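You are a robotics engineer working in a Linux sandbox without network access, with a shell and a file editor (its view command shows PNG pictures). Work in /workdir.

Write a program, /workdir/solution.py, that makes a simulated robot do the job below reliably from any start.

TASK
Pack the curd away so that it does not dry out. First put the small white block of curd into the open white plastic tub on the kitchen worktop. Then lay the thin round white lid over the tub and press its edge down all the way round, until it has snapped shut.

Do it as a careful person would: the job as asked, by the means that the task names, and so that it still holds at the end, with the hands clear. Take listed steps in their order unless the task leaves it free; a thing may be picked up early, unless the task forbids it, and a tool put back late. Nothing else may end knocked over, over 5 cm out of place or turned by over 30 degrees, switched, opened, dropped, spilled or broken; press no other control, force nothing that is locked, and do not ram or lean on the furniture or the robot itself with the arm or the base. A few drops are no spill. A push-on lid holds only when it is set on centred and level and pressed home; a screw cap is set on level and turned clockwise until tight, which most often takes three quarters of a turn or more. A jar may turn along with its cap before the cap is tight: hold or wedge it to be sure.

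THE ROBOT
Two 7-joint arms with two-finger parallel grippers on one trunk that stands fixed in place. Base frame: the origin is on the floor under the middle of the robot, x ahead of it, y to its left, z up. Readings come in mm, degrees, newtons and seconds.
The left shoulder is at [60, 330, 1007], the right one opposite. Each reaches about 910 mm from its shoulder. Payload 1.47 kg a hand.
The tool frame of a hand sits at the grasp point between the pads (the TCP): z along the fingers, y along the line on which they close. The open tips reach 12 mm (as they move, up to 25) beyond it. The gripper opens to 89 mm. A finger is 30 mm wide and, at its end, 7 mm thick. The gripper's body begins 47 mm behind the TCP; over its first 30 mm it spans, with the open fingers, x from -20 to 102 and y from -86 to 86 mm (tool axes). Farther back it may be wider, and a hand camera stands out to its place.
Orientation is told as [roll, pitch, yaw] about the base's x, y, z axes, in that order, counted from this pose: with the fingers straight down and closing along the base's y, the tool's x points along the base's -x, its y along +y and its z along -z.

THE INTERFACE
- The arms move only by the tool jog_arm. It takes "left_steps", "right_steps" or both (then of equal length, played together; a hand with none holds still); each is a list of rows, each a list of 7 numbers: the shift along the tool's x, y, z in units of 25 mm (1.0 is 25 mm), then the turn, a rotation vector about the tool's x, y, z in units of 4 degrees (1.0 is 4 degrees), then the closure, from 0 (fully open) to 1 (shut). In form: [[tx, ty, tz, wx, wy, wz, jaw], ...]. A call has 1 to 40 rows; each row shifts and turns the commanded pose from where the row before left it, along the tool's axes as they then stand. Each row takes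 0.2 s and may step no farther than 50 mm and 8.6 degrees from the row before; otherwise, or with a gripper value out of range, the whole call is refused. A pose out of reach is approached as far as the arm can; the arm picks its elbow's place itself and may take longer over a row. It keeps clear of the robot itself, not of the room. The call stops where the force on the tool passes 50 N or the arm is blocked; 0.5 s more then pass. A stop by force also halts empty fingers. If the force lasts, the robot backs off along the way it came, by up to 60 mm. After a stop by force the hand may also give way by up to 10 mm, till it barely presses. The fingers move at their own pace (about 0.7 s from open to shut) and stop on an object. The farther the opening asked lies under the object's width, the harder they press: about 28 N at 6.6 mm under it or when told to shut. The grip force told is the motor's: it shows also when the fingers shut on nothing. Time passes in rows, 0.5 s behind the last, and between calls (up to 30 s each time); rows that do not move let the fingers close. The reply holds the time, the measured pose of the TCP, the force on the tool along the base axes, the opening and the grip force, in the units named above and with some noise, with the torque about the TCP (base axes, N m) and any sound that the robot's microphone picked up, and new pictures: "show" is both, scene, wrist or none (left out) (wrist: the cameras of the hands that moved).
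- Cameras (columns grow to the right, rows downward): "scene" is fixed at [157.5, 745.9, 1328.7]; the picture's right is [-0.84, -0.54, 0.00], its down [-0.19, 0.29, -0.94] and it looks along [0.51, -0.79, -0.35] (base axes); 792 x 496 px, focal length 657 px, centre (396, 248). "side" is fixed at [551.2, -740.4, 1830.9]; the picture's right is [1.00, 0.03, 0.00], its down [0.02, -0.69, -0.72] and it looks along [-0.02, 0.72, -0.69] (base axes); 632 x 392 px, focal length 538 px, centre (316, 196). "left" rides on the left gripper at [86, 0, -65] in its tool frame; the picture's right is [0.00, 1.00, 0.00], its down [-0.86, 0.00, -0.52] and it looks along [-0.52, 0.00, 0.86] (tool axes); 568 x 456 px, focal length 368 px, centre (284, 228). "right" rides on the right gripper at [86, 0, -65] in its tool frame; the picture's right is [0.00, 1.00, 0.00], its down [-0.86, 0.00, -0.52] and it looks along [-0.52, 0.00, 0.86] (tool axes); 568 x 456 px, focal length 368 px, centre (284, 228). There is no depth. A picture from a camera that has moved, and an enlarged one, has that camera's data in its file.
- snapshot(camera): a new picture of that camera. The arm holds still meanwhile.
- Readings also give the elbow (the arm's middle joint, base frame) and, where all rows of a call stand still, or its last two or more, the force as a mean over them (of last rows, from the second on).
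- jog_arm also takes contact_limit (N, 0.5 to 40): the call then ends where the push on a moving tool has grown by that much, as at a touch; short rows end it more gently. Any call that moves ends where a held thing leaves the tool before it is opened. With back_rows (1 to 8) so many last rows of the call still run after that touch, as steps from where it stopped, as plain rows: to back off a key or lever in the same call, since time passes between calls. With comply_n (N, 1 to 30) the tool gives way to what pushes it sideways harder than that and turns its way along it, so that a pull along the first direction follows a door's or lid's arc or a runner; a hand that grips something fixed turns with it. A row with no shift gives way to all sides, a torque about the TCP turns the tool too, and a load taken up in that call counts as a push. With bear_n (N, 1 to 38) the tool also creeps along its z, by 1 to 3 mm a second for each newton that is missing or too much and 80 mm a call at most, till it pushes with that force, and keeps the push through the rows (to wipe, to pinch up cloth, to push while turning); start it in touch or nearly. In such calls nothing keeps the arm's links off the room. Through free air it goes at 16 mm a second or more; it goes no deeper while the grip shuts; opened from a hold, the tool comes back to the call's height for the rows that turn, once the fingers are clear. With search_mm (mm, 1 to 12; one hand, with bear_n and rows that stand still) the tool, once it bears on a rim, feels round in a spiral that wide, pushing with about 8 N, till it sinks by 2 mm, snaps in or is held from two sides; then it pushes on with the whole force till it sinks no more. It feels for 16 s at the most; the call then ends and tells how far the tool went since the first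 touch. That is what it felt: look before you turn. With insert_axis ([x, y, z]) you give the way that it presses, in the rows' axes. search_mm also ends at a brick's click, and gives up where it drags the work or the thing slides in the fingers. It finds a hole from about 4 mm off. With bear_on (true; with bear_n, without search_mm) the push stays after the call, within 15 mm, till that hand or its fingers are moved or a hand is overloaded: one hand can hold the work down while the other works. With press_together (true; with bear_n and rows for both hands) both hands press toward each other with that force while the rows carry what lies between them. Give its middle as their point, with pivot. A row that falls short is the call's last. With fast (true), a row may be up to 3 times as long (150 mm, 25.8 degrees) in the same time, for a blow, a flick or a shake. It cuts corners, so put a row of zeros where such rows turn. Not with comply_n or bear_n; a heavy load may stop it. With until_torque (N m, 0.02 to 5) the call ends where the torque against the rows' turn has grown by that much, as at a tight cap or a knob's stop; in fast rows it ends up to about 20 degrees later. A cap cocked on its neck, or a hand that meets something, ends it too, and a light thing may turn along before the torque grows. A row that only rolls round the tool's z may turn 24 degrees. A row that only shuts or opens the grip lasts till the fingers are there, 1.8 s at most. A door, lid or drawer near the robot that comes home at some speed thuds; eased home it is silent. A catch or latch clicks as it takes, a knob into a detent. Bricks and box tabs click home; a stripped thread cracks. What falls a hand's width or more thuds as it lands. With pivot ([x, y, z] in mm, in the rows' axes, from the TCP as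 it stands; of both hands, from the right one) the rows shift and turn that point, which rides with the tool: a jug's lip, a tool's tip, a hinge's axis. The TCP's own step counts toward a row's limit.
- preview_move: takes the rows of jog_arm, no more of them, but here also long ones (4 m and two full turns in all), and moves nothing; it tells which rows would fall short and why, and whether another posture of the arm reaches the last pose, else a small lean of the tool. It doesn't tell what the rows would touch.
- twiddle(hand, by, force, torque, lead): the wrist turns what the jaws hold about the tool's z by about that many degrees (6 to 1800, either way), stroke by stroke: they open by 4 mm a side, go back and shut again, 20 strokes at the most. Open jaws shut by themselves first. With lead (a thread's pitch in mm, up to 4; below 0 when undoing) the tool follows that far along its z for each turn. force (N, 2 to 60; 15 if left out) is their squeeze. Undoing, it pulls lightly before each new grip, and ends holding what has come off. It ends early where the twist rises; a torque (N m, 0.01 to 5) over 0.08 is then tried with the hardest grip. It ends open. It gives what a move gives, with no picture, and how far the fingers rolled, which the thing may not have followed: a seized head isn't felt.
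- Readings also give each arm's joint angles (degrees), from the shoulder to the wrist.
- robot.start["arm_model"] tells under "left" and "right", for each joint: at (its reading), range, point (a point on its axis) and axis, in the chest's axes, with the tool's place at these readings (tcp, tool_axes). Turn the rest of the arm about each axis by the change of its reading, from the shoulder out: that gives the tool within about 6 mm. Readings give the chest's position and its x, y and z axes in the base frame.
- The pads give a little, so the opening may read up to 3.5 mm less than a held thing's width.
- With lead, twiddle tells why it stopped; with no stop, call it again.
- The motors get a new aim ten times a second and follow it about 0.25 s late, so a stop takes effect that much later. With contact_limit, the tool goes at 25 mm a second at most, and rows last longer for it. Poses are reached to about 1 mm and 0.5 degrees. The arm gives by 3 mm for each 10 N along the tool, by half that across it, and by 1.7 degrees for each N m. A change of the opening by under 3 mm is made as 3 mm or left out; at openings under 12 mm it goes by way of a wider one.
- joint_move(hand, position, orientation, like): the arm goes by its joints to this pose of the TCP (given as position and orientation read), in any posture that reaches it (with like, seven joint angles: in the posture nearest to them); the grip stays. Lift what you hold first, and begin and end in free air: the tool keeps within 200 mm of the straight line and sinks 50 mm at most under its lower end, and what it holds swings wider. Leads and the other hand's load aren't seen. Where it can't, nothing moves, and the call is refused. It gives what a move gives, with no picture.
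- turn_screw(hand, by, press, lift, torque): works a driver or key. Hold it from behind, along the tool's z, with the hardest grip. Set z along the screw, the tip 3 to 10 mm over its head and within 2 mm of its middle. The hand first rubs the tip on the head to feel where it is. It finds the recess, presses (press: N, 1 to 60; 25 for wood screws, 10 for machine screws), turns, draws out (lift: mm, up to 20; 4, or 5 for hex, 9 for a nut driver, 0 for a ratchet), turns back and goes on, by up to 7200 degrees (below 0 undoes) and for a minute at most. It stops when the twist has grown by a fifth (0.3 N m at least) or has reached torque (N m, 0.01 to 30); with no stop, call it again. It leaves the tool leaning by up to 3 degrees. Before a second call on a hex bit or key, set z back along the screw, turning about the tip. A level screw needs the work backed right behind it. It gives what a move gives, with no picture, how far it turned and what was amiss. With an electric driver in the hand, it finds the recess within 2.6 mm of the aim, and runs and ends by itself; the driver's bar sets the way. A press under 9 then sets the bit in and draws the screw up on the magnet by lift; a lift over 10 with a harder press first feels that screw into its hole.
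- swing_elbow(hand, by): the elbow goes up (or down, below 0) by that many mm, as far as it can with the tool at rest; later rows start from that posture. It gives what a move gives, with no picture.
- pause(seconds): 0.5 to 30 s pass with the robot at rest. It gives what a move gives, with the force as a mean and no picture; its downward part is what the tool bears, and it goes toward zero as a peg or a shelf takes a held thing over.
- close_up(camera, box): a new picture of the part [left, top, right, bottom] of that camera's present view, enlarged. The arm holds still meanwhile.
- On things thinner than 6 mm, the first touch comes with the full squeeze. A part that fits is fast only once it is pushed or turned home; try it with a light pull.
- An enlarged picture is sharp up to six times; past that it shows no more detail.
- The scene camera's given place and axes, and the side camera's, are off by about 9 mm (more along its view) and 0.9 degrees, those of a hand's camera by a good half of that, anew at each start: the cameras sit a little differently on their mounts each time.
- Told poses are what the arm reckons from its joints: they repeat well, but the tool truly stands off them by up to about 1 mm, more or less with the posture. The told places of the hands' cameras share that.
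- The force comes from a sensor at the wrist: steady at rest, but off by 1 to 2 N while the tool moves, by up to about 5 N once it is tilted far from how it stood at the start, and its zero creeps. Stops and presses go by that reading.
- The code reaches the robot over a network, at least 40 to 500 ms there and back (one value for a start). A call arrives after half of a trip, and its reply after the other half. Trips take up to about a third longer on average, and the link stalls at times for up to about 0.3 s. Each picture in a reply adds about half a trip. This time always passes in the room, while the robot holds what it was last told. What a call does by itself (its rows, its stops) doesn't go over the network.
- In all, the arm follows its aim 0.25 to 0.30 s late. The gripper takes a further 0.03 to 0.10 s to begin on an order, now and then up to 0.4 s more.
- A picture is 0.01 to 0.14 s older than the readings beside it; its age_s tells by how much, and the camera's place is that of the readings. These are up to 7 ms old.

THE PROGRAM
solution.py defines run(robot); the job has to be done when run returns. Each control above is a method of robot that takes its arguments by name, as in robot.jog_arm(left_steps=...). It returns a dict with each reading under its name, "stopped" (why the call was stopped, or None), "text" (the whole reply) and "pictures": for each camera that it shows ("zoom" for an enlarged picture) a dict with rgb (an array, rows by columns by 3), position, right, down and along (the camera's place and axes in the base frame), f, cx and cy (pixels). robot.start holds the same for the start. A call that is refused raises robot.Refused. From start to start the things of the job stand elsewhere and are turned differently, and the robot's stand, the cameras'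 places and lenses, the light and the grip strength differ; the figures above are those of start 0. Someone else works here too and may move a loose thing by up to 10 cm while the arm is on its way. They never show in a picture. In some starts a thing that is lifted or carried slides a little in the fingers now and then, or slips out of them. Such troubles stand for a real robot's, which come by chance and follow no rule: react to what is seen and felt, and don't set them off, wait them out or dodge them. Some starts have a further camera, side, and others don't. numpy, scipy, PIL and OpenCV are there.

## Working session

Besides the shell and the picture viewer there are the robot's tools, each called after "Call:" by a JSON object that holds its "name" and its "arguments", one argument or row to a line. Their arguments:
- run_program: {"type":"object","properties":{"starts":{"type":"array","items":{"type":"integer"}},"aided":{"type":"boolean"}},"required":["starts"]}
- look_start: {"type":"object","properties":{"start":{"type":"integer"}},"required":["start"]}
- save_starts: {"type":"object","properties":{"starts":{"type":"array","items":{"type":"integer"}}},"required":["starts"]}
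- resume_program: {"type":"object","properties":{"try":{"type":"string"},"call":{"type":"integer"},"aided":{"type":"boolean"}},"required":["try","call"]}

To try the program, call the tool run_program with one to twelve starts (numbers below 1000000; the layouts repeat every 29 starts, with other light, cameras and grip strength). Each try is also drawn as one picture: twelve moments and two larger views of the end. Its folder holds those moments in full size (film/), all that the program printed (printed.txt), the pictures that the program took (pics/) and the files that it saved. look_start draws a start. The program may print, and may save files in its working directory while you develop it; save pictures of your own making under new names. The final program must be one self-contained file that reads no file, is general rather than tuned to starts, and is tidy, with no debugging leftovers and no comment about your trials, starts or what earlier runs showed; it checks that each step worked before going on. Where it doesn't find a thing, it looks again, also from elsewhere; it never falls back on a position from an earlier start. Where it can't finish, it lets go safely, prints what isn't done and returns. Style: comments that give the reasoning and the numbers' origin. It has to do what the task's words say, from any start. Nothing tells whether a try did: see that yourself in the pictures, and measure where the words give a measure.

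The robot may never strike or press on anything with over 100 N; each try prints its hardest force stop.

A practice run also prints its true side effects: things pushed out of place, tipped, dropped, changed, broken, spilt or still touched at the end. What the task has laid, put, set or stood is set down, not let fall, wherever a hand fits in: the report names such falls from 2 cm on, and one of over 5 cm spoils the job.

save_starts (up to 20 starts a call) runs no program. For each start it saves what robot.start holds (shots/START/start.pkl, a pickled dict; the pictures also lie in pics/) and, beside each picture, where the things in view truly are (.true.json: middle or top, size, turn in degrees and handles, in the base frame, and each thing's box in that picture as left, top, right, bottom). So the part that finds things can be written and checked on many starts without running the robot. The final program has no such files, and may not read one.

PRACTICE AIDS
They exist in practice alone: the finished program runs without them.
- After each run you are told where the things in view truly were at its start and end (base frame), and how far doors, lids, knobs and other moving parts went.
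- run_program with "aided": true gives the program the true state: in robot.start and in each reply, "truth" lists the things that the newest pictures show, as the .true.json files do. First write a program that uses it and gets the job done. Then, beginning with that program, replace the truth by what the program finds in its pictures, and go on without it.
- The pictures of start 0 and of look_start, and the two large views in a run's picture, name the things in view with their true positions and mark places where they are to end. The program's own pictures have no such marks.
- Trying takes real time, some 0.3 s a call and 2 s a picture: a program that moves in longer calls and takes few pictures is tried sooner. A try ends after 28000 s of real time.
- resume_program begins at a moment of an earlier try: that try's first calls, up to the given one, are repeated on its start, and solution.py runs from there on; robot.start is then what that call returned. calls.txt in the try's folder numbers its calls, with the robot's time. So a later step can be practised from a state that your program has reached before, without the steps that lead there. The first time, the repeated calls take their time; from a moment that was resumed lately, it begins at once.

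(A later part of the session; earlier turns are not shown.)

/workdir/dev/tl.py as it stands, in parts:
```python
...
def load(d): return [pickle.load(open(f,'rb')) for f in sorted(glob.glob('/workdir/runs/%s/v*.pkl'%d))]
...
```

```bash
cd /workdir/dev; cat p5_job.py
```

```text
# ---------------------------------------------------------------- the job

class Job(Hands):
    """The steps of the job, with what is known about the things."""

    def __init__(self, robot):
        super().__init__(robot)
        self.lid = self.curd = None    # where they last lay on the worktop
        self.taken_at = {}             # the pose in which a hand took what it holds

    # ---- finding things

    def survey(self):
        """Find the furniture and the things, and correct the cameras' mounts."""
        views = {}
        for hand in ("right", "left"):    # high over the worktop's front, the camera straight down
            position = np.array([590.0, 190.0 * SIDE[hand], 1130.0])
            self.transfer(hand, self.arms[hand].postures(position, downward(180, -CAMERA_TILT))[0])
            views[hand] = self.picture(hand)
        self.map_room(views)
        middle = np.array([self.room.edge + 150, 0.0])
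        tub, lid = (max((find_ring(view, radius, z, middle, 450) for view in views.values()),
                        key=lambda ring: ring.share) for radius, z in ((TUB_R, RIM), (LID_R, TOP + LID_H)))
        self.room.tub = tub.centre if tub.share > 0.33 else None    # first guesses: each gets a closer look
        self.lid = lid.centre if lid.share > 0.33 else None
        curd = find_curd(views["left"], self.room, self.lid)
        self.curd = None if curd is None else curd[0]
        self.calibrate("right", self.locate_lid, LID_R, TOP + LID_H)
        self.calibrate("left", self.locate_tub, TUB_R, RIM)
        self.map_room({hand: view.remounted(self.mount[hand]) for hand, view in views.items()})

    def map_room(self, views):
        edges = [find_edge(view, 545.0, 120.0, view.position[1] + np.arange(-200, 200, 4.0))
                 for view in views.values()]
        edges = [edge for edge in edges if edge is not None]
        if not edges:
            raise Failed("the worktop's edge is not to be seen")
        edge, tub = float(np.mean(edges)), self.room.tub
        crate = find_crate(views["left"], edge)
        self.room = Room(edge, crate, find_seam(views.values(), edge, crate))
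        self.room.tub = tub

    def calibrate(self, hand, locate, radius, z):
        """Fit the camera's mount to four views of one circle; again if the thing moved between them."""
        for _ in range(3):
            rings = [locate(hand)]
            centre = at(rings[0].centre, z)
            for swing, slant in ((-50, 8), (50, 8), (0, 22)):
                rings.append(find_ring(self.look(hand, centre, 280.0, swing, slant), radius, z, centre, 25))
            if min(ring.share for ring in rings) > 0.6:
                mount, misfit = fit_mount(rings)
                if misfit < 0.9:
                    self.mount[hand] = mount
                    return
        raise Failed(f"the {hand} camera's views do not agree")

    def locate(self, hand, what, last, z, find):
        """Look at a thing where it last was, else search the worktop; ends with the camera over it.

        `find(view)` gives the thing's place and a description of it, or None.
        """
        if not self.holds(OTHER[hand]):
            self.park(OTHER[hand])
        room = self.room
        ys = np.arange(room.end + 160, room.crate, 170.0)[::-SIDE[hand]]
        places = [((room.edge + x, y), 380.0 - (z - TOP) / 2) for x in (140, 260) for y in ys]
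        if last is not None:
            places = [(last, 280.0), (last, 380.0)] + places
        for place, height in places:
            try:
                for _ in range(3):
                    found = find(self.look(hand, at(place, z), height))
                    if found is None:
                        break
                    if distance(found[0], place) < 30 and height == 280.0:
                        return found[1]
                    place, height = found[0], 280.0
            except OutOfReach:
                continue
        raise Failed(f"the {what} is not to be found")

    def locate_ring(self, hand, what, last, radius, z):
        def find(view):
            ring = find_ring(view, radius, z, view.on_plane(view.centre, z), 260)
            return (ring.centre, ring) if ring.share > 0.55 else None
        return self.locate(hand, what, last, z, find)

    def locate_tub(self, hand="left"):
        ring = self.locate_ring(hand, "tub", self.room.tub, TUB_R, RIM)
        self.room.tub = ring.centre
        return ring

    def locate_lid(self, hand="right"):
        ring = self.locate_ring(hand, "lid", self.lid, LID_R, TOP + LID_H)
        self.lid = ring.centre
        return ring

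    def locate_curd(self, hand):
        """Notes the curd's place and gives its turn."""
        def find(view):
            found = find_curd(view, self.room, self.lid)
            return None if found is None else (found[0], found)
        self.curd, yaw, _ = self.locate(hand, "curd", self.curd, TOP + CURD_H / 2, find)
        return yaw

    # ---- the curd

    def plan_grasp(self, hand, yaw):
        """Opening, posture before the grasp, grasp pose and the lift after it; None if no grasp fits.

        Best is an upright hand square to the curd's faces with room all round; in a corner the
        hand may lean, stand a little askew and open less.
        """
        options = []
        for lean, sideways, quarter, askew, spare in itertools.product(
                range(-40, 41, 8), (0, -10, 10), range(4), (0, -12, 12, -24, 24), (14.0, 9.0)):
            axes = downward(yaw + 90 * quarter + askew, lean, sideways)
            opening = min(CURD_W + 0.45 * abs(askew) + 2 * spare, OPEN)
            grasp = at(self.curd, TOP + CURD_H / 2) - axes[:, 2] * (tip_reach(46) + CURD_H / 2 - OVERLAP)
            gap = self.room.clearance(placed(hand_balls(opening), grasp, axes), worktop=False)
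            if gap > 3:
                options.append((0.5 * abs(lean) + abs(sideways) + 0.4 * abs(askew) - spare, gap, opening, grasp, axes))
        best = None
        for cost, gap, opening, grasp, axes in sorted(options, key=lambda o: o[0] - min(o[1], 15)):
            if best is not None and cost - min(gap, 15) > best[0]:
                break
            shape = hand_balls(opening)
            before = self.posture(hand, grasp - 70 * axes[:, 2], axes, 4.0, shape)
            gap = -1 if before is None else self.sweep(hand, before, [grasp], shape, worktop=False)
            if gap < 3:
                continue
            start = self.arms[hand].solve(grasp, axes, before)
            shape = np.vstack([hand_balls(46), self.holding_curd(grasp, axes)])
            for back in (0, 50, 100):
                lift = (CARRY - TOP) * UP - back * bearing(self.azimuth(hand, grasp))
                least = min(gap, self.sweep(hand, start, [grasp + 15 * UP, grasp + lift], shape, worktop=False))
                total = cost - min(least, 15) + back / 50 + self.strain(hand, start)
                if least > 3 and (best is None or total < best[0]):
                    best = total, opening, before, grasp, axes, lift
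        return None if best is None else best[1:]

    def holding_curd(self, position, axes):
        """The curd as balls in the frame of a tool that has this pose."""
        centre = axes.T @ (at(self.curd, TOP + CURD_H / 2) - position)
        across = np.cross(axes.T @ UP, [0, 1, 0])
        return np.array([[*(centre + a * across + [0, b, 0]), CURD_H / 2] for a in (-8, 8) for b in (-8, 8)])

    def strain(self, hand, joints):
        """A cost for postures near a joint's end or at full stretch, where the arm would swing its elbow about."""
        arm = self.arms[hand]
        spare = min((joints - arm.low).min(), (arm.high - joints).min())
        return 0.5 * max(20 - spare, 0) + 0.3 * max(45 - joints[3], 0)

    def push(self, hand, centre, radius, top, pull):
        """Push a round thing by `pull` with the shut fingers, at the height of `centre`. False if they do not fit."""
        shape, way = hand_balls(0.0), pull / np.linalg.norm(pull)
        on_tub = centre[2] > RIM - 30
        for lean, quarter, sideways in itertools.product((0, 12, -12, 24, -24, 36, -36, 48, -48), range(4), (0, 1)):
            yaw = np.degrees(np.arctan2(way[1], way[0])) + 90 * quarter
            axes = downward(yaw, 0, lean) if sideways else downward(yaw, lean)
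            # The leading corner of the fingertips goes to that height, and the hand back until it just touches.
            tips = placed(shape[shape[:, 2] > tip_reach(0.0) - 5], 0, axes)
            touch = centre - tips[(tips[:, :3] @ way).argmax(), 2] * UP
            balls = placed(shape, touch - at(centre, 0), axes)
            balls = balls[balls[:, 2] - balls[:, 3] < top]
            along, across = balls[:, :3] @ way, balls[:, :3] @ np.cross(UP, way)
            inside = (balls[:, 3] + radius) ** 2 - across ** 2
            if not (inside > 0).any() or abs(tips[:, :3].mean(0) @ np.cross(UP, way)) > 20:
                continue
            touch = touch - way * (along + np.sqrt(np.abs(inside)))[inside > 0].max()
            behind, end = touch - 8 * way, touch + pull
            what = dict(worktop=False, tub=not on_tub)
            if min(self.room.clearance(placed(shape, p, axes), **what) for p in (behind, end)) < 4:
                continue
            above = self.posture(hand, behind + 45 * UP, axes, 4.0, shape)
            if above is None or self.sweep(hand, above, [behind, end, end + 50 * UP], shape, **what) < 4:
                continue
            self.grip(hand, 0.0)
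            self.transfer(hand, above)
            if not self.line(hand, behind, axes, step=3.0, contact_limit=3.0):
                self.line(hand, end, axes, step=3.0, contact_limit=5.0)
                self.shift(hand, -6 * way)
            self.shift(hand, 50 * UP)
            return True
        return False

    def rake_curd(self, hand):
        """Push the curd into the open: the shut fingers fit where the open ones do not."""
        room, start = self.room, at(self.curd, TOP + CURD_H / 2 + 2)

        def space(point):
            gap = min(room.clearance(np.array([[*point, CURD_R]]), worktop=False), point[0] - room.edge - 25)
            return gap if self.lid is None else min(gap, distance(point, self.lid) - LID_R - CURD_R)

        def merit(pull):
            far = max(distance(start + pull, self.arms[hand].points[1]) - 650, 0)
            return min(space(start + pull), 70) - 0.3 * far - 0.05 * np.linalg.norm(pull)

        pulls = [length * bearing(a) for a in range(0, 360, 15) for length in (50, 90, 130)]
        for pull in sorted(pulls, key=merit, reverse=True):
            free = min(space(start + part * pull) for part in np.linspace(0, 1, 8)) > min(space(start) - 3, 5)
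            if free and merit(pull) > merit(0 * UP) + 5 and self.push(hand, start, CURD_R, TOP + CURD_H, pull):
                self.curd = (start + pull)[:2]
                return
        raise Failed("the curd lies where neither a grasp nor a push fits")

    def squeeze_curd(self, hand):
        """Close to about 4.3 N: the curd weighs 1.3 N and dents from 7 N on."""
        for _ in range(25):
            force = self.squeeze(hand)
            if force > 3.4:
                return
            if self.asked[hand] < 28:
                break
            # The force grows by up to 1 N for each mm. The jaws make no step under 3 mm, so
            # a finer one is made by way of a wider opening.
            width = self.asked[hand] - (4.6 - force)
            if self.asked[hand] - width < 3.2:
                self.grip(hand, self.asked[hand] + 3.5)
            self.grip(hand, width)
        raise Failed("the fingers closed on nothing")

    def take_curd(self, hand):
        for _ in range(5):
            plan = self.plan_grasp(hand, self.locate_curd(hand))
            if plan is not None:
                break
            self.rake_curd(hand)
        else:
            raise Failed("the curd does not come out into the open")
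        opening, before, grasp, axes, lift = plan
        self.grip(hand, opening)
        self.transfer(hand, before)
        self.move(hand, grasp - 48 * axes[:, 2], axes)
        seen = find_curd(self.picture(hand), self.room, self.lid)    # a last look, the fingertips just above it
        if seen is None or distance(seen[0], self.curd) > 8:
            self.curd = self.curd if seen is None else seen[0]
            raise Failed("the curd is no longer where it was")
        if self.line(hand, grasp, axes, step=3.0, contact_limit=3.0):
            raise Failed("the fingers met something beside the curd")
        self.picture(hand)
        self.grip(hand, opening - 14)
        self.squeeze_curd(hand)
        self.load[hand], self.taken_at[hand] = self.holding_curd(*self.pose(hand)), self.pose(hand)
        self.move(hand, grasp + 15 * UP, step=5.0)
        self.move(hand, grasp + lift, step=15.0)

    def plan_drop(self, hand):
        """Posture over the tub and pose inside it, for the least fall with the curd about level."""
        now = self.pose(hand)[1]
        held_yaw = np.degrees(np.arctan2(-now[0, 1], now[1, 1]))
        held_lean = np.degrees(np.arcsin(now[:, 2] @ bearing(held_yaw)))
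        curd = self.load[hand]
        shape = np.vstack([hand_balls(self.width(hand) + 9), curd])
        options = []
        for lean, aside in itertools.product(range(-32, 33, 4), (-16, -8, 0, 8, 16)):
            axes = downward(0, lean)
            balls = placed(curd, 0, axes)
            position = at([aside, 0] - balls[:, :2].mean(0), RIM + 60)
            while wall_gap(placed(shape, position - UP, axes)) > 2 and position[2] > TOP + 40:
                position -= UP
            fall = position[2] + (balls[:, 2] - balls[:, 3]).min() - TUB_FLOOR
            for change in range(-180, 180, 20):
                cost = fall + 0.3 * abs(lean - held_lean) + 0.02 * abs(change) + 0.05 * abs(aside)
                options.append((cost, fall, held_yaw + change, lean, position))
        best = None
        for cost, fall, yaw, lean, position in sorted(options, key=lambda option: option[0]):
            if best is not None and cost > best[0] or fall > 75:
                continue
            axes, inside = downward(yaw, lean), at(self.room.tub, 0) + turn(UP * yaw) @ position
            over = self.posture(hand, inside + (CARRY - TUB_FLOOR - fall) * UP, axes, 8.0, shape)
            if over is not None and self.sweep(hand, over, [inside], shape, tub=False) > 6:
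                cost += self.strain(hand, over)
                if best is None or cost < best[0]:
                    best = cost, over, inside, axes
        if best is None:
            raise Failed("the tub stands where the hand does not fit")
        return best[1:]

    def lower_curd(self, hand):
        over, inside, axes = self.plan_drop(hand)
        self.transfer(hand, over)
        height = self.pose(hand)[0][2]
        # Look for the rim once with the curd just above it, and again before letting go.
        for z, step in ((height - 22, 10.0), (inside[2] + 35, 5.0)):
            if self.line(hand, at(inside, z), axes, step, contact_limit=3.0):
                raise Failed("the curd met something or slipped on its way into the tub")
            ring = find_ring(self.picture(hand), TUB_R, RIM, self.room.tub, 15)
            log('rim', ring.centre - self.room.tub, ring.share, ring.scale)
            if ring.share < 0.25 or distance(ring.centre, self.room.tub) > 7:
                raise Failed("the tub is no longer where it was")
        self.line(hand, inside, axes, step=4.0, contact_limit=3.0)
        # The hand is too wide to reach the floor: opened step by step, it lets the curd slide down the pads.
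        width = self.width(hand)
        for wider in (2.0, 5.5, 9.0):
            self.grip(hand, width + wider)
        self.load[hand] = np.zeros((0, 4))
        self.move(hand, at(inside, height), step=15.0)

    def pack_curd(self):
        """One try at the first step. True once the curd is seen in the tub."""
        ring = self.locate_tub()
        if not self.holds("left"):
            log('relief', floor_relief(ring.view, ring.centre), is_covered(ring.view, ring.centre))
            if floor_relief(ring.view, ring.centre) > 0.02 and self.taken_at:
                return True
            self.take_curd("left")
        self.lower_curd("left")
        return False

    # ---- the lid

    def upright(self, hand, spot, width, yaws, way):
        """Posture and axes that put the fingertips on `spot`, with the most room along `way` (shifts from there)."""
        best, shape = None, hand_balls(width)
        for lean, yaw in itertools.product((8, -8, 16, -16, 24, -24, 32, -32, 40, -40), yaws):
            if best is not None and 0.5 * abs(lean) - 20 > best[0]:
                break
            axes = downward(yaw, lean)
            position = spot - fingertip(axes, width)
            joints = self.posture(hand, position + way[0], axes, 4.0, shape)
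            if joints is None:
                continue
            gap = self.sweep(hand, joints, [position + shift for shift in way[1:]], shape, worktop=False,
                             tub=spot[2] < RIM - 30)
            cost = 0.5 * abs(lean) - min(gap, 20) + self.strain(hand, joints)
            if gap > 3 and (best is None or cost < best[0]):
                best = cost, joints, axes
        if best is None:
            raise Failed(f"the {hand} hand does not fit at {np.round(spot[:2])}")
        return best[1:]

    def draw_lid_to_edge(self):
        """Slide the lid under two fingertips until about 40 mm of it stand over the worktop's edge."""
        room = self.room
        for _ in range(6):
            view = self.locate_lid("right").view
            edge = find_edge(view, room.edge, 25.0, self.lid[1] + np.r_[-150:-80:2.0, 80:150:2.0])
            self.edge_at_lid = room.edge if edge is None or abs(edge - room.edge) > 8 else edge
            apart = max(room.tub[1] - self.lid[1], 0)
            clear = distance(at((self.edge_at_lid + 35, self.lid[1]), 0), room.tub) > LID_R + TUB_R + 20
            if clear and self.lid[0] < self.edge_at_lid + 40:
                return
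            # Aimed 26 mm inside the edge, since the fingers slip a little on the lid; clear of the tub.
            goal = np.array([self.edge_at_lid + 26, self.lid[1]])
            while distance(goal, room.tub) < LID_R + TUB_R + 35:
                goal[1] -= 5
            least = min(distance(self.lid, room.tub) - 2, LID_R + TUB_R + 5)
            for swerve in (0, 15, 30, 45, 60, 75, 90):
                pull = turn(UP * swerve) @ at(goal - self.lid, 0)
                if min(distance(self.lid + part * pull[:2], room.tub) for part in np.linspace(0, 1, 12)) > least:
                    break
            spot = at(self.lid, TOP + LID_H)
            joints, axes = self.upright("right", spot, 40.0, range(0, 360, 30), [50 * UP, 0 * UP, pull, pull + 50 * UP])
            self.grip("right", 40.0)
            self.transfer("right", joints)
            touch = spot - fingertip(axes, 40.0)
            self.move("right", touch + 10 * UP, axes)
            self.line("right", touch - 8 * UP, axes, step=2.0, contact_limit=3.0)
            if abs(self.pose("right")[0][2] - touch[2]) < 5:    # else the fingers are not on the lid
                self.shift("right", pull, step=5.0, bear_n=5.0)
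            self.shift("right", 55 * UP)
        raise Failed("the lid does not come to the worktop's edge")

    def pinch_lid(self):
        """Take the overhanging part between level fingers and lift it."""
        best, shape = None, hand_balls(35.0)
        for heading in range(-40, 41, 5):
            axes = level(heading)
            pinch = at(self.lid, TOP + LID_H / 2) - axes[:, 2] * (LID_R - BITE + tip_reach(LID_H))
            joints = self.posture("right", pinch - 50 * axes[:, 2], axes, 5.0, shape)
            if joints is None:
                continue
            below = shape[(shape @ np.r_[axes[2], 0]) < 0]
            gap = min(self.sweep("right", joints, [pinch, pinch + (CARRY - TOP) * UP], shape, worktop=False),
                      self.room.clearance(placed(below, pinch, axes)))
            cost = 0.2 * abs(heading) - min(gap, 15) + self.strain("right", joints)
            if gap > 3 and (best is None or cost < best[0]):
                best = cost, joints, pinch, axes
        if best is None:
            raise Failed("the lid lies where no pinch fits")
        _, joints, pinch, axes = best
        self.grip("right", 35.0)
        self.transfer("right", joints)
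        if self.line("right", pinch, axes, step=5.0, contact_limit=5.0):
            raise Failed("the fingers met something before the lid")
        self.move("right", pinch, axes, within=1.2)
        self.grip("right", 0.0)
        self.load["right"], self.taken_at["right"] = np.array([[0, 0, tip_reach(LID_H), LID_H / 2]]), (pinch, axes)
        self.check_lid_held()
        self.move("right", pinch + 25 * UP, axes, step=6.0)
        self.move("right", pinch + (CARRY - TOP) * UP, axes, step=15.0)

    def check_lid_held(self):
        if not 5 < self.width("right") < 14:
            raise Failed("the lid is not between the fingers")

    def watch_lid(self):
        """The held lid's middle in the tool frame, from the left camera, which also checks that the tub stayed."""
        self.check_lid_held()
        position, axes = self.pose("right")
        view = self.picture("left")
        middle = position + axes[:, 2] * (LID_R - BITE + tip_reach(LID_H))
        lid = find_ring(view, LID_R, middle[2] + LID_H / 2, middle, 40)
        tub = find_ring(view, TUB_R, RIM, self.room.tub, 120, beyond=25)
        log('watch', lid.centre - middle[:2], lid.share, lid.scale, 'tub', tub.centre - self.room.tub, tub.share)
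        if lid.share < 0.5:
            raise Failed("the lid is not to be seen in the fingers")
        if tub.share > 0.3:
            raise Failed("the tub is no longer where it was")
        return axes.T @ (at(lid.centre, middle[2]) - position)

    def lay_lid(self):
        """Hook the lid's far edge over the rim, let go and draw the fingers out."""
        hand = "right"
        held = np.array([0, 0, LID_R - BITE + tip_reach(LID_H)])    # the lid's middle in the tool frame
        heading = self.plan_laying(held)
        axes, ahead = level(heading), bearing(heading)
        self.move(hand, at(self.room.tub, CARRY + LID_H / 2) - axes @ held, axes, step=15.0)
        self.move(hand, at(self.room.tub, RIM + 22) - axes @ held, axes, step=8.0)
        held = self.watch_lid()
        axes = level(heading, DIP)
        # The lower finger, 7 mm thick, has to stay above the rim when it has opened.
        height = RIM + 17 - axes[2, 2] * tip_reach(LID_H)
        laid = at(self.room.tub + (OVERSHOOT * ahead - axes @ held)[:2], height)
        self.move(hand, laid + 10 * UP, axes, step=6.0, within=1.5)
        self.move(hand, laid, axes, step=3.0, within=1.5)
        self.watch_lid()
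        self.grip(hand, 16.0)
        self.load[hand] = np.zeros((0, 4))
        self.shift(hand, -30 * ahead, step=2.0)
        self.shift(hand, -40 * ahead + 30 * UP)

    def plan_laying(self, held):
        """The heading from which the level hand best reaches the tub."""
        arm, best = self.arms["right"], None
        start, now = self.pose("right")
        for heading in range(-40, 61, 5):
            axes = level(heading)
            over = at(self.room.tub, CARRY + LID_H / 2) - axes @ held
            joints, gap = self.joints("right"), np.inf
            for part in np.linspace(0, 1, 10)[1:]:
                joints = arm.solve(start + part * (over - start), now @ turn(part * turn_between(now, axes)), joints)
                if joints is None:
                    break
                gap = min(gap, self.gap("right", joints, tub=False))
            if joints is None:
                continue
            gap = min(gap, self.sweep("right", joints, [over - 25 * UP, over - 25 * UP - 70 * axes[:, 2]], tub=False))
            cost = 0.1 * np.linalg.norm(turn_between(now, axes)) - min(gap, 25) + self.strain("right", joints)
            if gap > 5 and (best is None or cost < best[0]):
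                best = cost, heading
        if best is None:
            raise Failed("the tub stands where the lid cannot be brought")
        return best[1]

    def press(self, offset, yaw, force):
        """Press straight down with both open fingertips, `offset` from the lid's middle toward `yaw`.

        Gives the height of the lid there.
        """
        hand = "left"
        spot = at(self.room.tub, LID_SEATED) + offset * bearing(yaw)
        joints, axes = self.upright(hand, spot, OPEN, (yaw, yaw + 180), [30 * UP, -8 * UP])
        self.transfer(hand, joints)
        touch = spot - fingertip(axes, OPEN)
        self.move(hand, touch + 12 * UP, axes)
        lid = find_ring(self.picture(hand), LID_R, LID_SEATED, self.room.tub, 15)
        log('press', lid.centre - self.room.tub, lid.share, lid.scale)
        if lid.share < 0.25 or distance(lid.centre, self.room.tub) > 7:
            raise Failed("the lid is no longer where it was")
        met = self.line(hand, touch - 26 * UP, axes, step=1.0, contact_limit=force)
        height = self.pose(hand)[0][2] + fingertip(axes, OPEN)[2]
        self.move(hand, touch + 30 * UP, axes, step=12.0, within=12.0)
        if not met:
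            raise Failed("the lid gave way under the fingers")
        return height

    def press_shut(self):
        """Press across the lid till it snaps, then two points of its edge at a time, all the way round."""
        self.park("right")
        yaw = self.azimuth("left", self.room.tub)
        for force in (26.0, 34.0):
            if not self.snapped:
                log('height', self.press(0.0, yaw, force), self.snapped)
        # Fingers 89 mm apart and 40 mm from the middle stand on the lid's edge, over the tub's
        # rim, while their joint push stays within the tub's foot and cannot tip it.
        heights = [self.press(40.0, yaw + a, 26.0) for a in (-30, 0, 30, 210, 180, 150)]
        log('heights', np.round(heights, 1), self.snapped)
        return self.snapped and np.ptp(heights) < 4

    def close_tub(self):
        """One try at the second step, from whatever state the lid is in. True once it is shut."""
        if self.holds("right"):
            self.locate_tub()
            self.lay_lid()
        lid = find_ring(self.look("left", at(self.room.tub, RIM)), LID_R, LID_SEATED, self.room.tub, 120)
        log('on tub', lid.centre - self.room.tub, lid.share, lid.scale, is_covered(lid.view, lid.centre))
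        if lid.share < 0.55 or not is_covered(lid.view, lid.centre):
            self.locate_tub()
            self.draw_lid_to_edge()
            self.pinch_lid()
            return False
        off = at(self.room.tub - lid.centre, 0)
        if np.linalg.norm(off) > 3.5:
            self.park("right")
            self.push("left", at(lid.centre, RIM - 1), LID_R, LID_SEATED + 3, off * (1 + 1.0 / np.linalg.norm(off)))
            return False
        self.room.tub = lid.centre
        return self.press_shut()

    # ---- the whole

    def until_done(self, step, tries):
        """Repeat a step, each time from a fresh look, until it says that it is done."""
        trouble = "it did not come right"
        for _ in range(tries):
            try:
                if step():
                    return
            except Failed as failed:
                trouble = str(failed)
                print(f"Trying again: {trouble}.")
                log('FAILED', trouble)
                for hand in SIDE:
                    self.back_off(hand)
        raise Failed(trouble)


def run(robot):
    job = Job(robot)
    job.survey()
    job.until_done(job.pack_curd, 8)
    job.until_done(job.close_tub, 10)
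    for hand in SIDE:
        job.park(hand)
```

```bash
cd /workdir/dev; cat dbg.py b.sh mk.sh lg.sh tl.py; ls
```

```text
# ---- development logging (not part of the final program)
import pickle, json, sys, time as _time
LOG = open('log.txt', 'w')
TRUTH = {}
def log(*a):
    print(*a, file=LOG, flush=True)
def _f(v): return ','.join('%.1f' % x for x in v)
_call = Hands.call
_N = [0]
def _logged(self, control, **a):
    _N[0] += 1
    try:
        r = _call(self, control, **a)
    except self.robot.Refused as e:
        log(_N[0], control, 'REFUSED', str(e)[:300]); _N[0] -= 1; raise
    for t in r.get('truth', []): TRUTH[t['name']] = t
    hs = [h for h in SIDE if a.get('hand') == h or a.get('camera') == h or h + '_steps' in a]
    who = '>'.join(reversed([f for f in [sys._getframe(k).f_code.co_name for k in (1, 2, 3)] if f not in ('jog',)]))
    tr = ' | '.join('%s %s t%s y%s' % (t['name'][-3:], _f(t['centre']), t['tilt'], t['yaw']) for t in r.get('truth', []) if t['name'] in ('curd block', 'cream tub', 'cream tub cap'))
    r0, r = r, {**self.state, 'stopped': None, **r}
    for h in hs:
        log(_N[0], who, h[0], 't%.0f' % r['time'], 'p', _f(r[h + '_position']), 'o', _f(r[h + '_orientation']), 'F', _f(r[h + '_contact_force']), 'w', r[h + '_gripper_width'], 'ff', r[h + '_finger_force'], 'STOP' if r['stopped'] else '', '|', tr)
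        if control == 'joint_move':
            log('     q', _f(r[h + '_joint angles']), 'dq %.1f' % np.abs(np.array(r[h + '_joint angles']) - a['like']).max())
    ex = [l for l in r['text'].split('\n') if not l.startswith(('left_', 'right_', 'time', 'chest', 'truth')) and 'joints allow' not in l and 'as much as was asked' not in l and l.strip()]
    if ex and control != 'snapshot': log('   >>', [e[:200] for e in ex])
    if control == 'snapshot':
        h = a['camera']
        pickle.dump(dict(picture=r['pictures'][h], hand=h, shape=self.shape(h), room=(self.room.edge,self.room.crate,self.room.end,self.room.tub), lid=self.lid, curd=self.curd, mount=self.mount.get(h), truth=dict(TRUTH), who=who, pose=self.pose(h) if h in SIDE else None), open('v%03d.pkl' % _N[0], 'wb'))
    return r0
Hands.call = _logged
#!/bin/bash
cd /workdir/dev; ./mk.sh p1_base.py p2_robot.py p3_vision.py p4_find.py p5_job.py dbg.py "$@"
#!/bin/bash
cd /workdir/dev; cat "$@" > ../solution.py; python3 -m py_compile ../solution.py
#!/bin/bash
# lg.sh RUNGLOB from to [drop: ock|tub|cap regex]
cd /workdir/runs/; d=$(ls -d $1 | tail -1)
grep -v '^     q' $d/log.txt | awk -v a=$2 -v b=$3 '{if($1+0>0)n=$1+0; if(n>=a&&n<=b)print}' | sed -E "s/<module>>//; s/run>//; s/\| (${4:-xxx}) [^|]*//g; s/,891.0 t0 y[-0-9.]*//; s/ y[-0-9.]+( |$)/ /g; s/\.0\b//g; s/move>line/mv/" | cut -c1-200
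import pickle,glob,sys,time
src=''.join(open('/workdir/dev/'+f).read() for f in ('p1_base.py','p2_robot.py','p3_vision.py','p4_find.py','p5_job.py'))
exec(src)
def load(d): return [pickle.load(open(f,'rb')) for f in sorted(glob.glob('/workdir/runs/%s/v*.pkl'%d))]
def vw(v,mount=None): return View(v['picture'],v['mount'] if mount is None else mount,v['shape'])
def rm(v):
    r=Room(v['room'][0],v['room'][1],v['room'][2]+615); r.tub=v['room'][3]; return r
np.set_printoptions(precision=2,suppress=True,linewidth=200)
class Fake:
    Refused=KeyError
    def __init__(s,n): s.start=pickle.load(open('/workdir/shots/%d/start.pkl'%n,'rb'))
L.pkl
b.sh
dbg.py
e1.py
e10.py
e11.py
e12.py
e2.py
e3.py
e4.py
e5.py
e6.py
e7.py
e8.py
e9.py
last.sh
lg.sh
lib.py
mk.sh
mont.py
p1_base.py
p2_robot.py
p3_vision.py
p4_find.py
p5_job.py
t1.py
t10.py
t11.py
t12.py
t13.py
t14.py
t15.py
t16.py
t17.py
t2.py
t3.py
t4.py
t5.py
t6.py
t7.py
t8.py
t9.py
tl.py
```

```bash
cd /workdir/dev; ls ../runs; python3 -c "
import pickle
L=pickle.load(open('L.pkl','rb'))
print(type(L)); 
for k in (list(L.items()) if isinstance(L,dict) else list(enumerate(L)))[:29]: print(k)
" | cut -c1-300
```

```text
003_start6
004_start6
005_start6
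006_start6
007_start6
008_start6
009_start6
010_start6
011_start6
012_start10
012_start5
013_start10
013_start5
014_start20
014_start5
015_start5
016_start5
017_start6
018_start6
019_start6
<class 'dict'>
(0, {'curd': [677.0, 315.0], 'yaw': -87.0, 'tub': [632.0, 72.0], 'lid': None, 'crate': None, 'knob': None, 'stereo': None, 'jar': None})
(1, {'curd': [745.0, 194.0], 'yaw': 2.0, 'tub': [642.0, -3.0], 'lid': None, 'crate': [635.0, 597.0], 'knob': None, 'stereo': None, 'jar': [610.0, 507.0]})
(2, {'curd': [569.0, 349.0], 'yaw': -48.0, 'tub': [638.0, 61.0], 'lid': None, 'crate': None, 'knob': None, 'stereo': None, 'jar': None})
(3, {'curd': [619.0, 267.0], 'yaw': 180.0, 'tub': [648.0, 125.0], 'lid': None, 'crate': None, 'knob': None, 'stereo': None, 'jar': None})
(4, {'curd': [648.0, 327.0], 'yaw': 108.0, 'tub': [605.0, 157.0], 'lid': None, 'crate': None, 'knob': None, 'stereo': None, 'jar': [610.0, 648.0]})
(5, {'curd': [820.0, 85.0], 'yaw': -23.0, 'tub': [575.0, 26.0], 'lid': None, 'crate': None, 'knob': None, 'stereo': None, 'jar': None})
(6, {'curd': [701.0, 295.0], 'yaw': 91.0, 'tub': [686.0, 129.0], 'lid': [630.0, -100.0], 'crate': None, 'knob': [778.0, 373.0], 'stereo': None, 'jar': None})
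(7, {'curd': [662.0, 349.0], 'yaw': -4.0, 'tub': [612.0, 57.0], 'lid': None, 'crate': None, 'knob': None, 'stereo': None, 'jar': None})
(8, {'curd': [677.0, 315.0], 'yaw': 38.0, 'tub': [661.0, 103.0], 'lid': None, 'crate': None, 'knob': None, 'stereo': None, 'jar': [610.0, 521.0]})
(9, {'curd': [791.0, 43.0], 'yaw': -168.0, 'tub': [603.0, 77.0], 'lid': None, 'crate': None, 'knob': None, 'stereo': None, 'jar': None})
(10, {'curd': [734.0, 174.0], 'yaw': -174.0, 'tub': [747.0, -57.0], 'lid': [680.0, -300.0], 'crate': [685.0, 481.0], 'knob': None, 'stereo': None, 'jar': None})
(11, {'curd': [654.0, 239.0], 'yaw': 59.0, 'tub': [602.0, 22.0], 'lid': [630.0, -200.0], 'crate': None, 'knob': [777.0, 241.0], 'stereo': None, 'jar': [610.0, 461.0]})
(12, {'curd': [585.0, 365.0], 'yaw': 127.0, 'tub': [670.0, 122.0], 'lid': [630.0, -100.0], 'crate': None, 'knob': None, 'stereo': None, 'jar': None})
(13, {'curd': [557.0, 356.0], 'yaw': 105.0, 'tub': [656.0, 111.0], 'lid': None, 'crate': None, 'knob': None, 'stereo': None, 'jar': None})
(14, {'curd': [628.0, 113.0], 'yaw': -68.0, 'tub': [626.0, -28.0], 'lid': None, 'crate': None, 'knob': [777.0, 169.0], 'stereo': None, 'jar': None})
(15, {'curd': [791.0, 89.0], 'yaw': -37.0, 'tub': [633.0, 80.0], 'lid': None, 'crate': None, 'knob': None, 'stereo': None, 'jar': None})
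(16, {'curd': [712.0, 261.0], 'yaw': 171.0, 'tub': [701.0, 24.0], 'lid': None, 'crate': None, 'knob': None, 'stereo': None, 'jar': None})
(17, {'curd': [719.0, 370.0], 'yaw': -168.0, 'tub': [676.0, 33.0], 'lid': [630.0, -150.0], 'crate': None, 'knob': None, 'stereo': None, 'jar': None})
(18, {'curd': [740.0, 283.0], 'yaw': -176.0, 'tub': [611.0, 156.0], 'lid': None, 'crate': None, 'knob': None, 'stereo': None, 'jar': None})
(19, {'curd': [682.0, 324.0], 'yaw': 53.0, 'tub': [669.0, 157.0], 'lid': None, 'crate': None, 'knob': None, 'stereo': None, 'jar': None})
(20, {'curd': [707.0, 321.0], 'yaw': 149.0, 'tub': [821.0, 145.0], 'lid': None, 'crate': None, 'knob': None, 'stereo': None, 'jar': None})
(21, {'curd': [638.0, 276.0], 'yaw': -101.0, 'tub': [640.0, 50.0], 'lid': None, 'crate': None, 'knob': None, 'stereo': None, 'jar': None})
(22, {'curd': [604.0, 265.0], 'yaw': -160.0, 'tub': [677.0, 33.0], 'lid': [630.0, -250.0], 'crate': None, 'knob': None, 'stereo': None, 'jar': None})
(23, {'curd': [554.0, 315.0], 'yaw': 37.0, 'tub': [650.0, 158.0], 'lid': None, 'crate': None, 'knob': None, 'stereo': None, 'jar': None})
(24, {'curd': [695.0, 307.0], 'yaw': 100.0, 'tub': [712.0, 11.0], 'lid': [630.0, -150.0], 'crate': None, 'knob': None, 'stereo': None, 'jar': None})
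(25, {'curd': [749.0, 269.0], 'yaw': -62.0, 'tub': [728.0, 44.0], 'lid': None, 'crate': None, 'knob': None, 'stereo': None, 'jar': None})
(26, {'curd': [628.0, 374.0], 'yaw': 35.0, 'tub': [641.0, 146.0], 'lid': [630.0, -150.0], 'crate': None, 'knob': None, 'stereo': None, 'jar': None})
(27, {'curd': [699.0, 347.0], 'yaw': -103.0, 'tub': [670.0, 139.0], 'lid': None, 'crate': None, 'knob': None, 'stereo': None, 'jar': None})
(28, {'curd': [742.0, 340.0], 'yaw': -165.0, 'tub': [664.0, 207.0], 'lid': None, 'crate': None, 'knob': None, 'stereo': None, 'jar': None})
```

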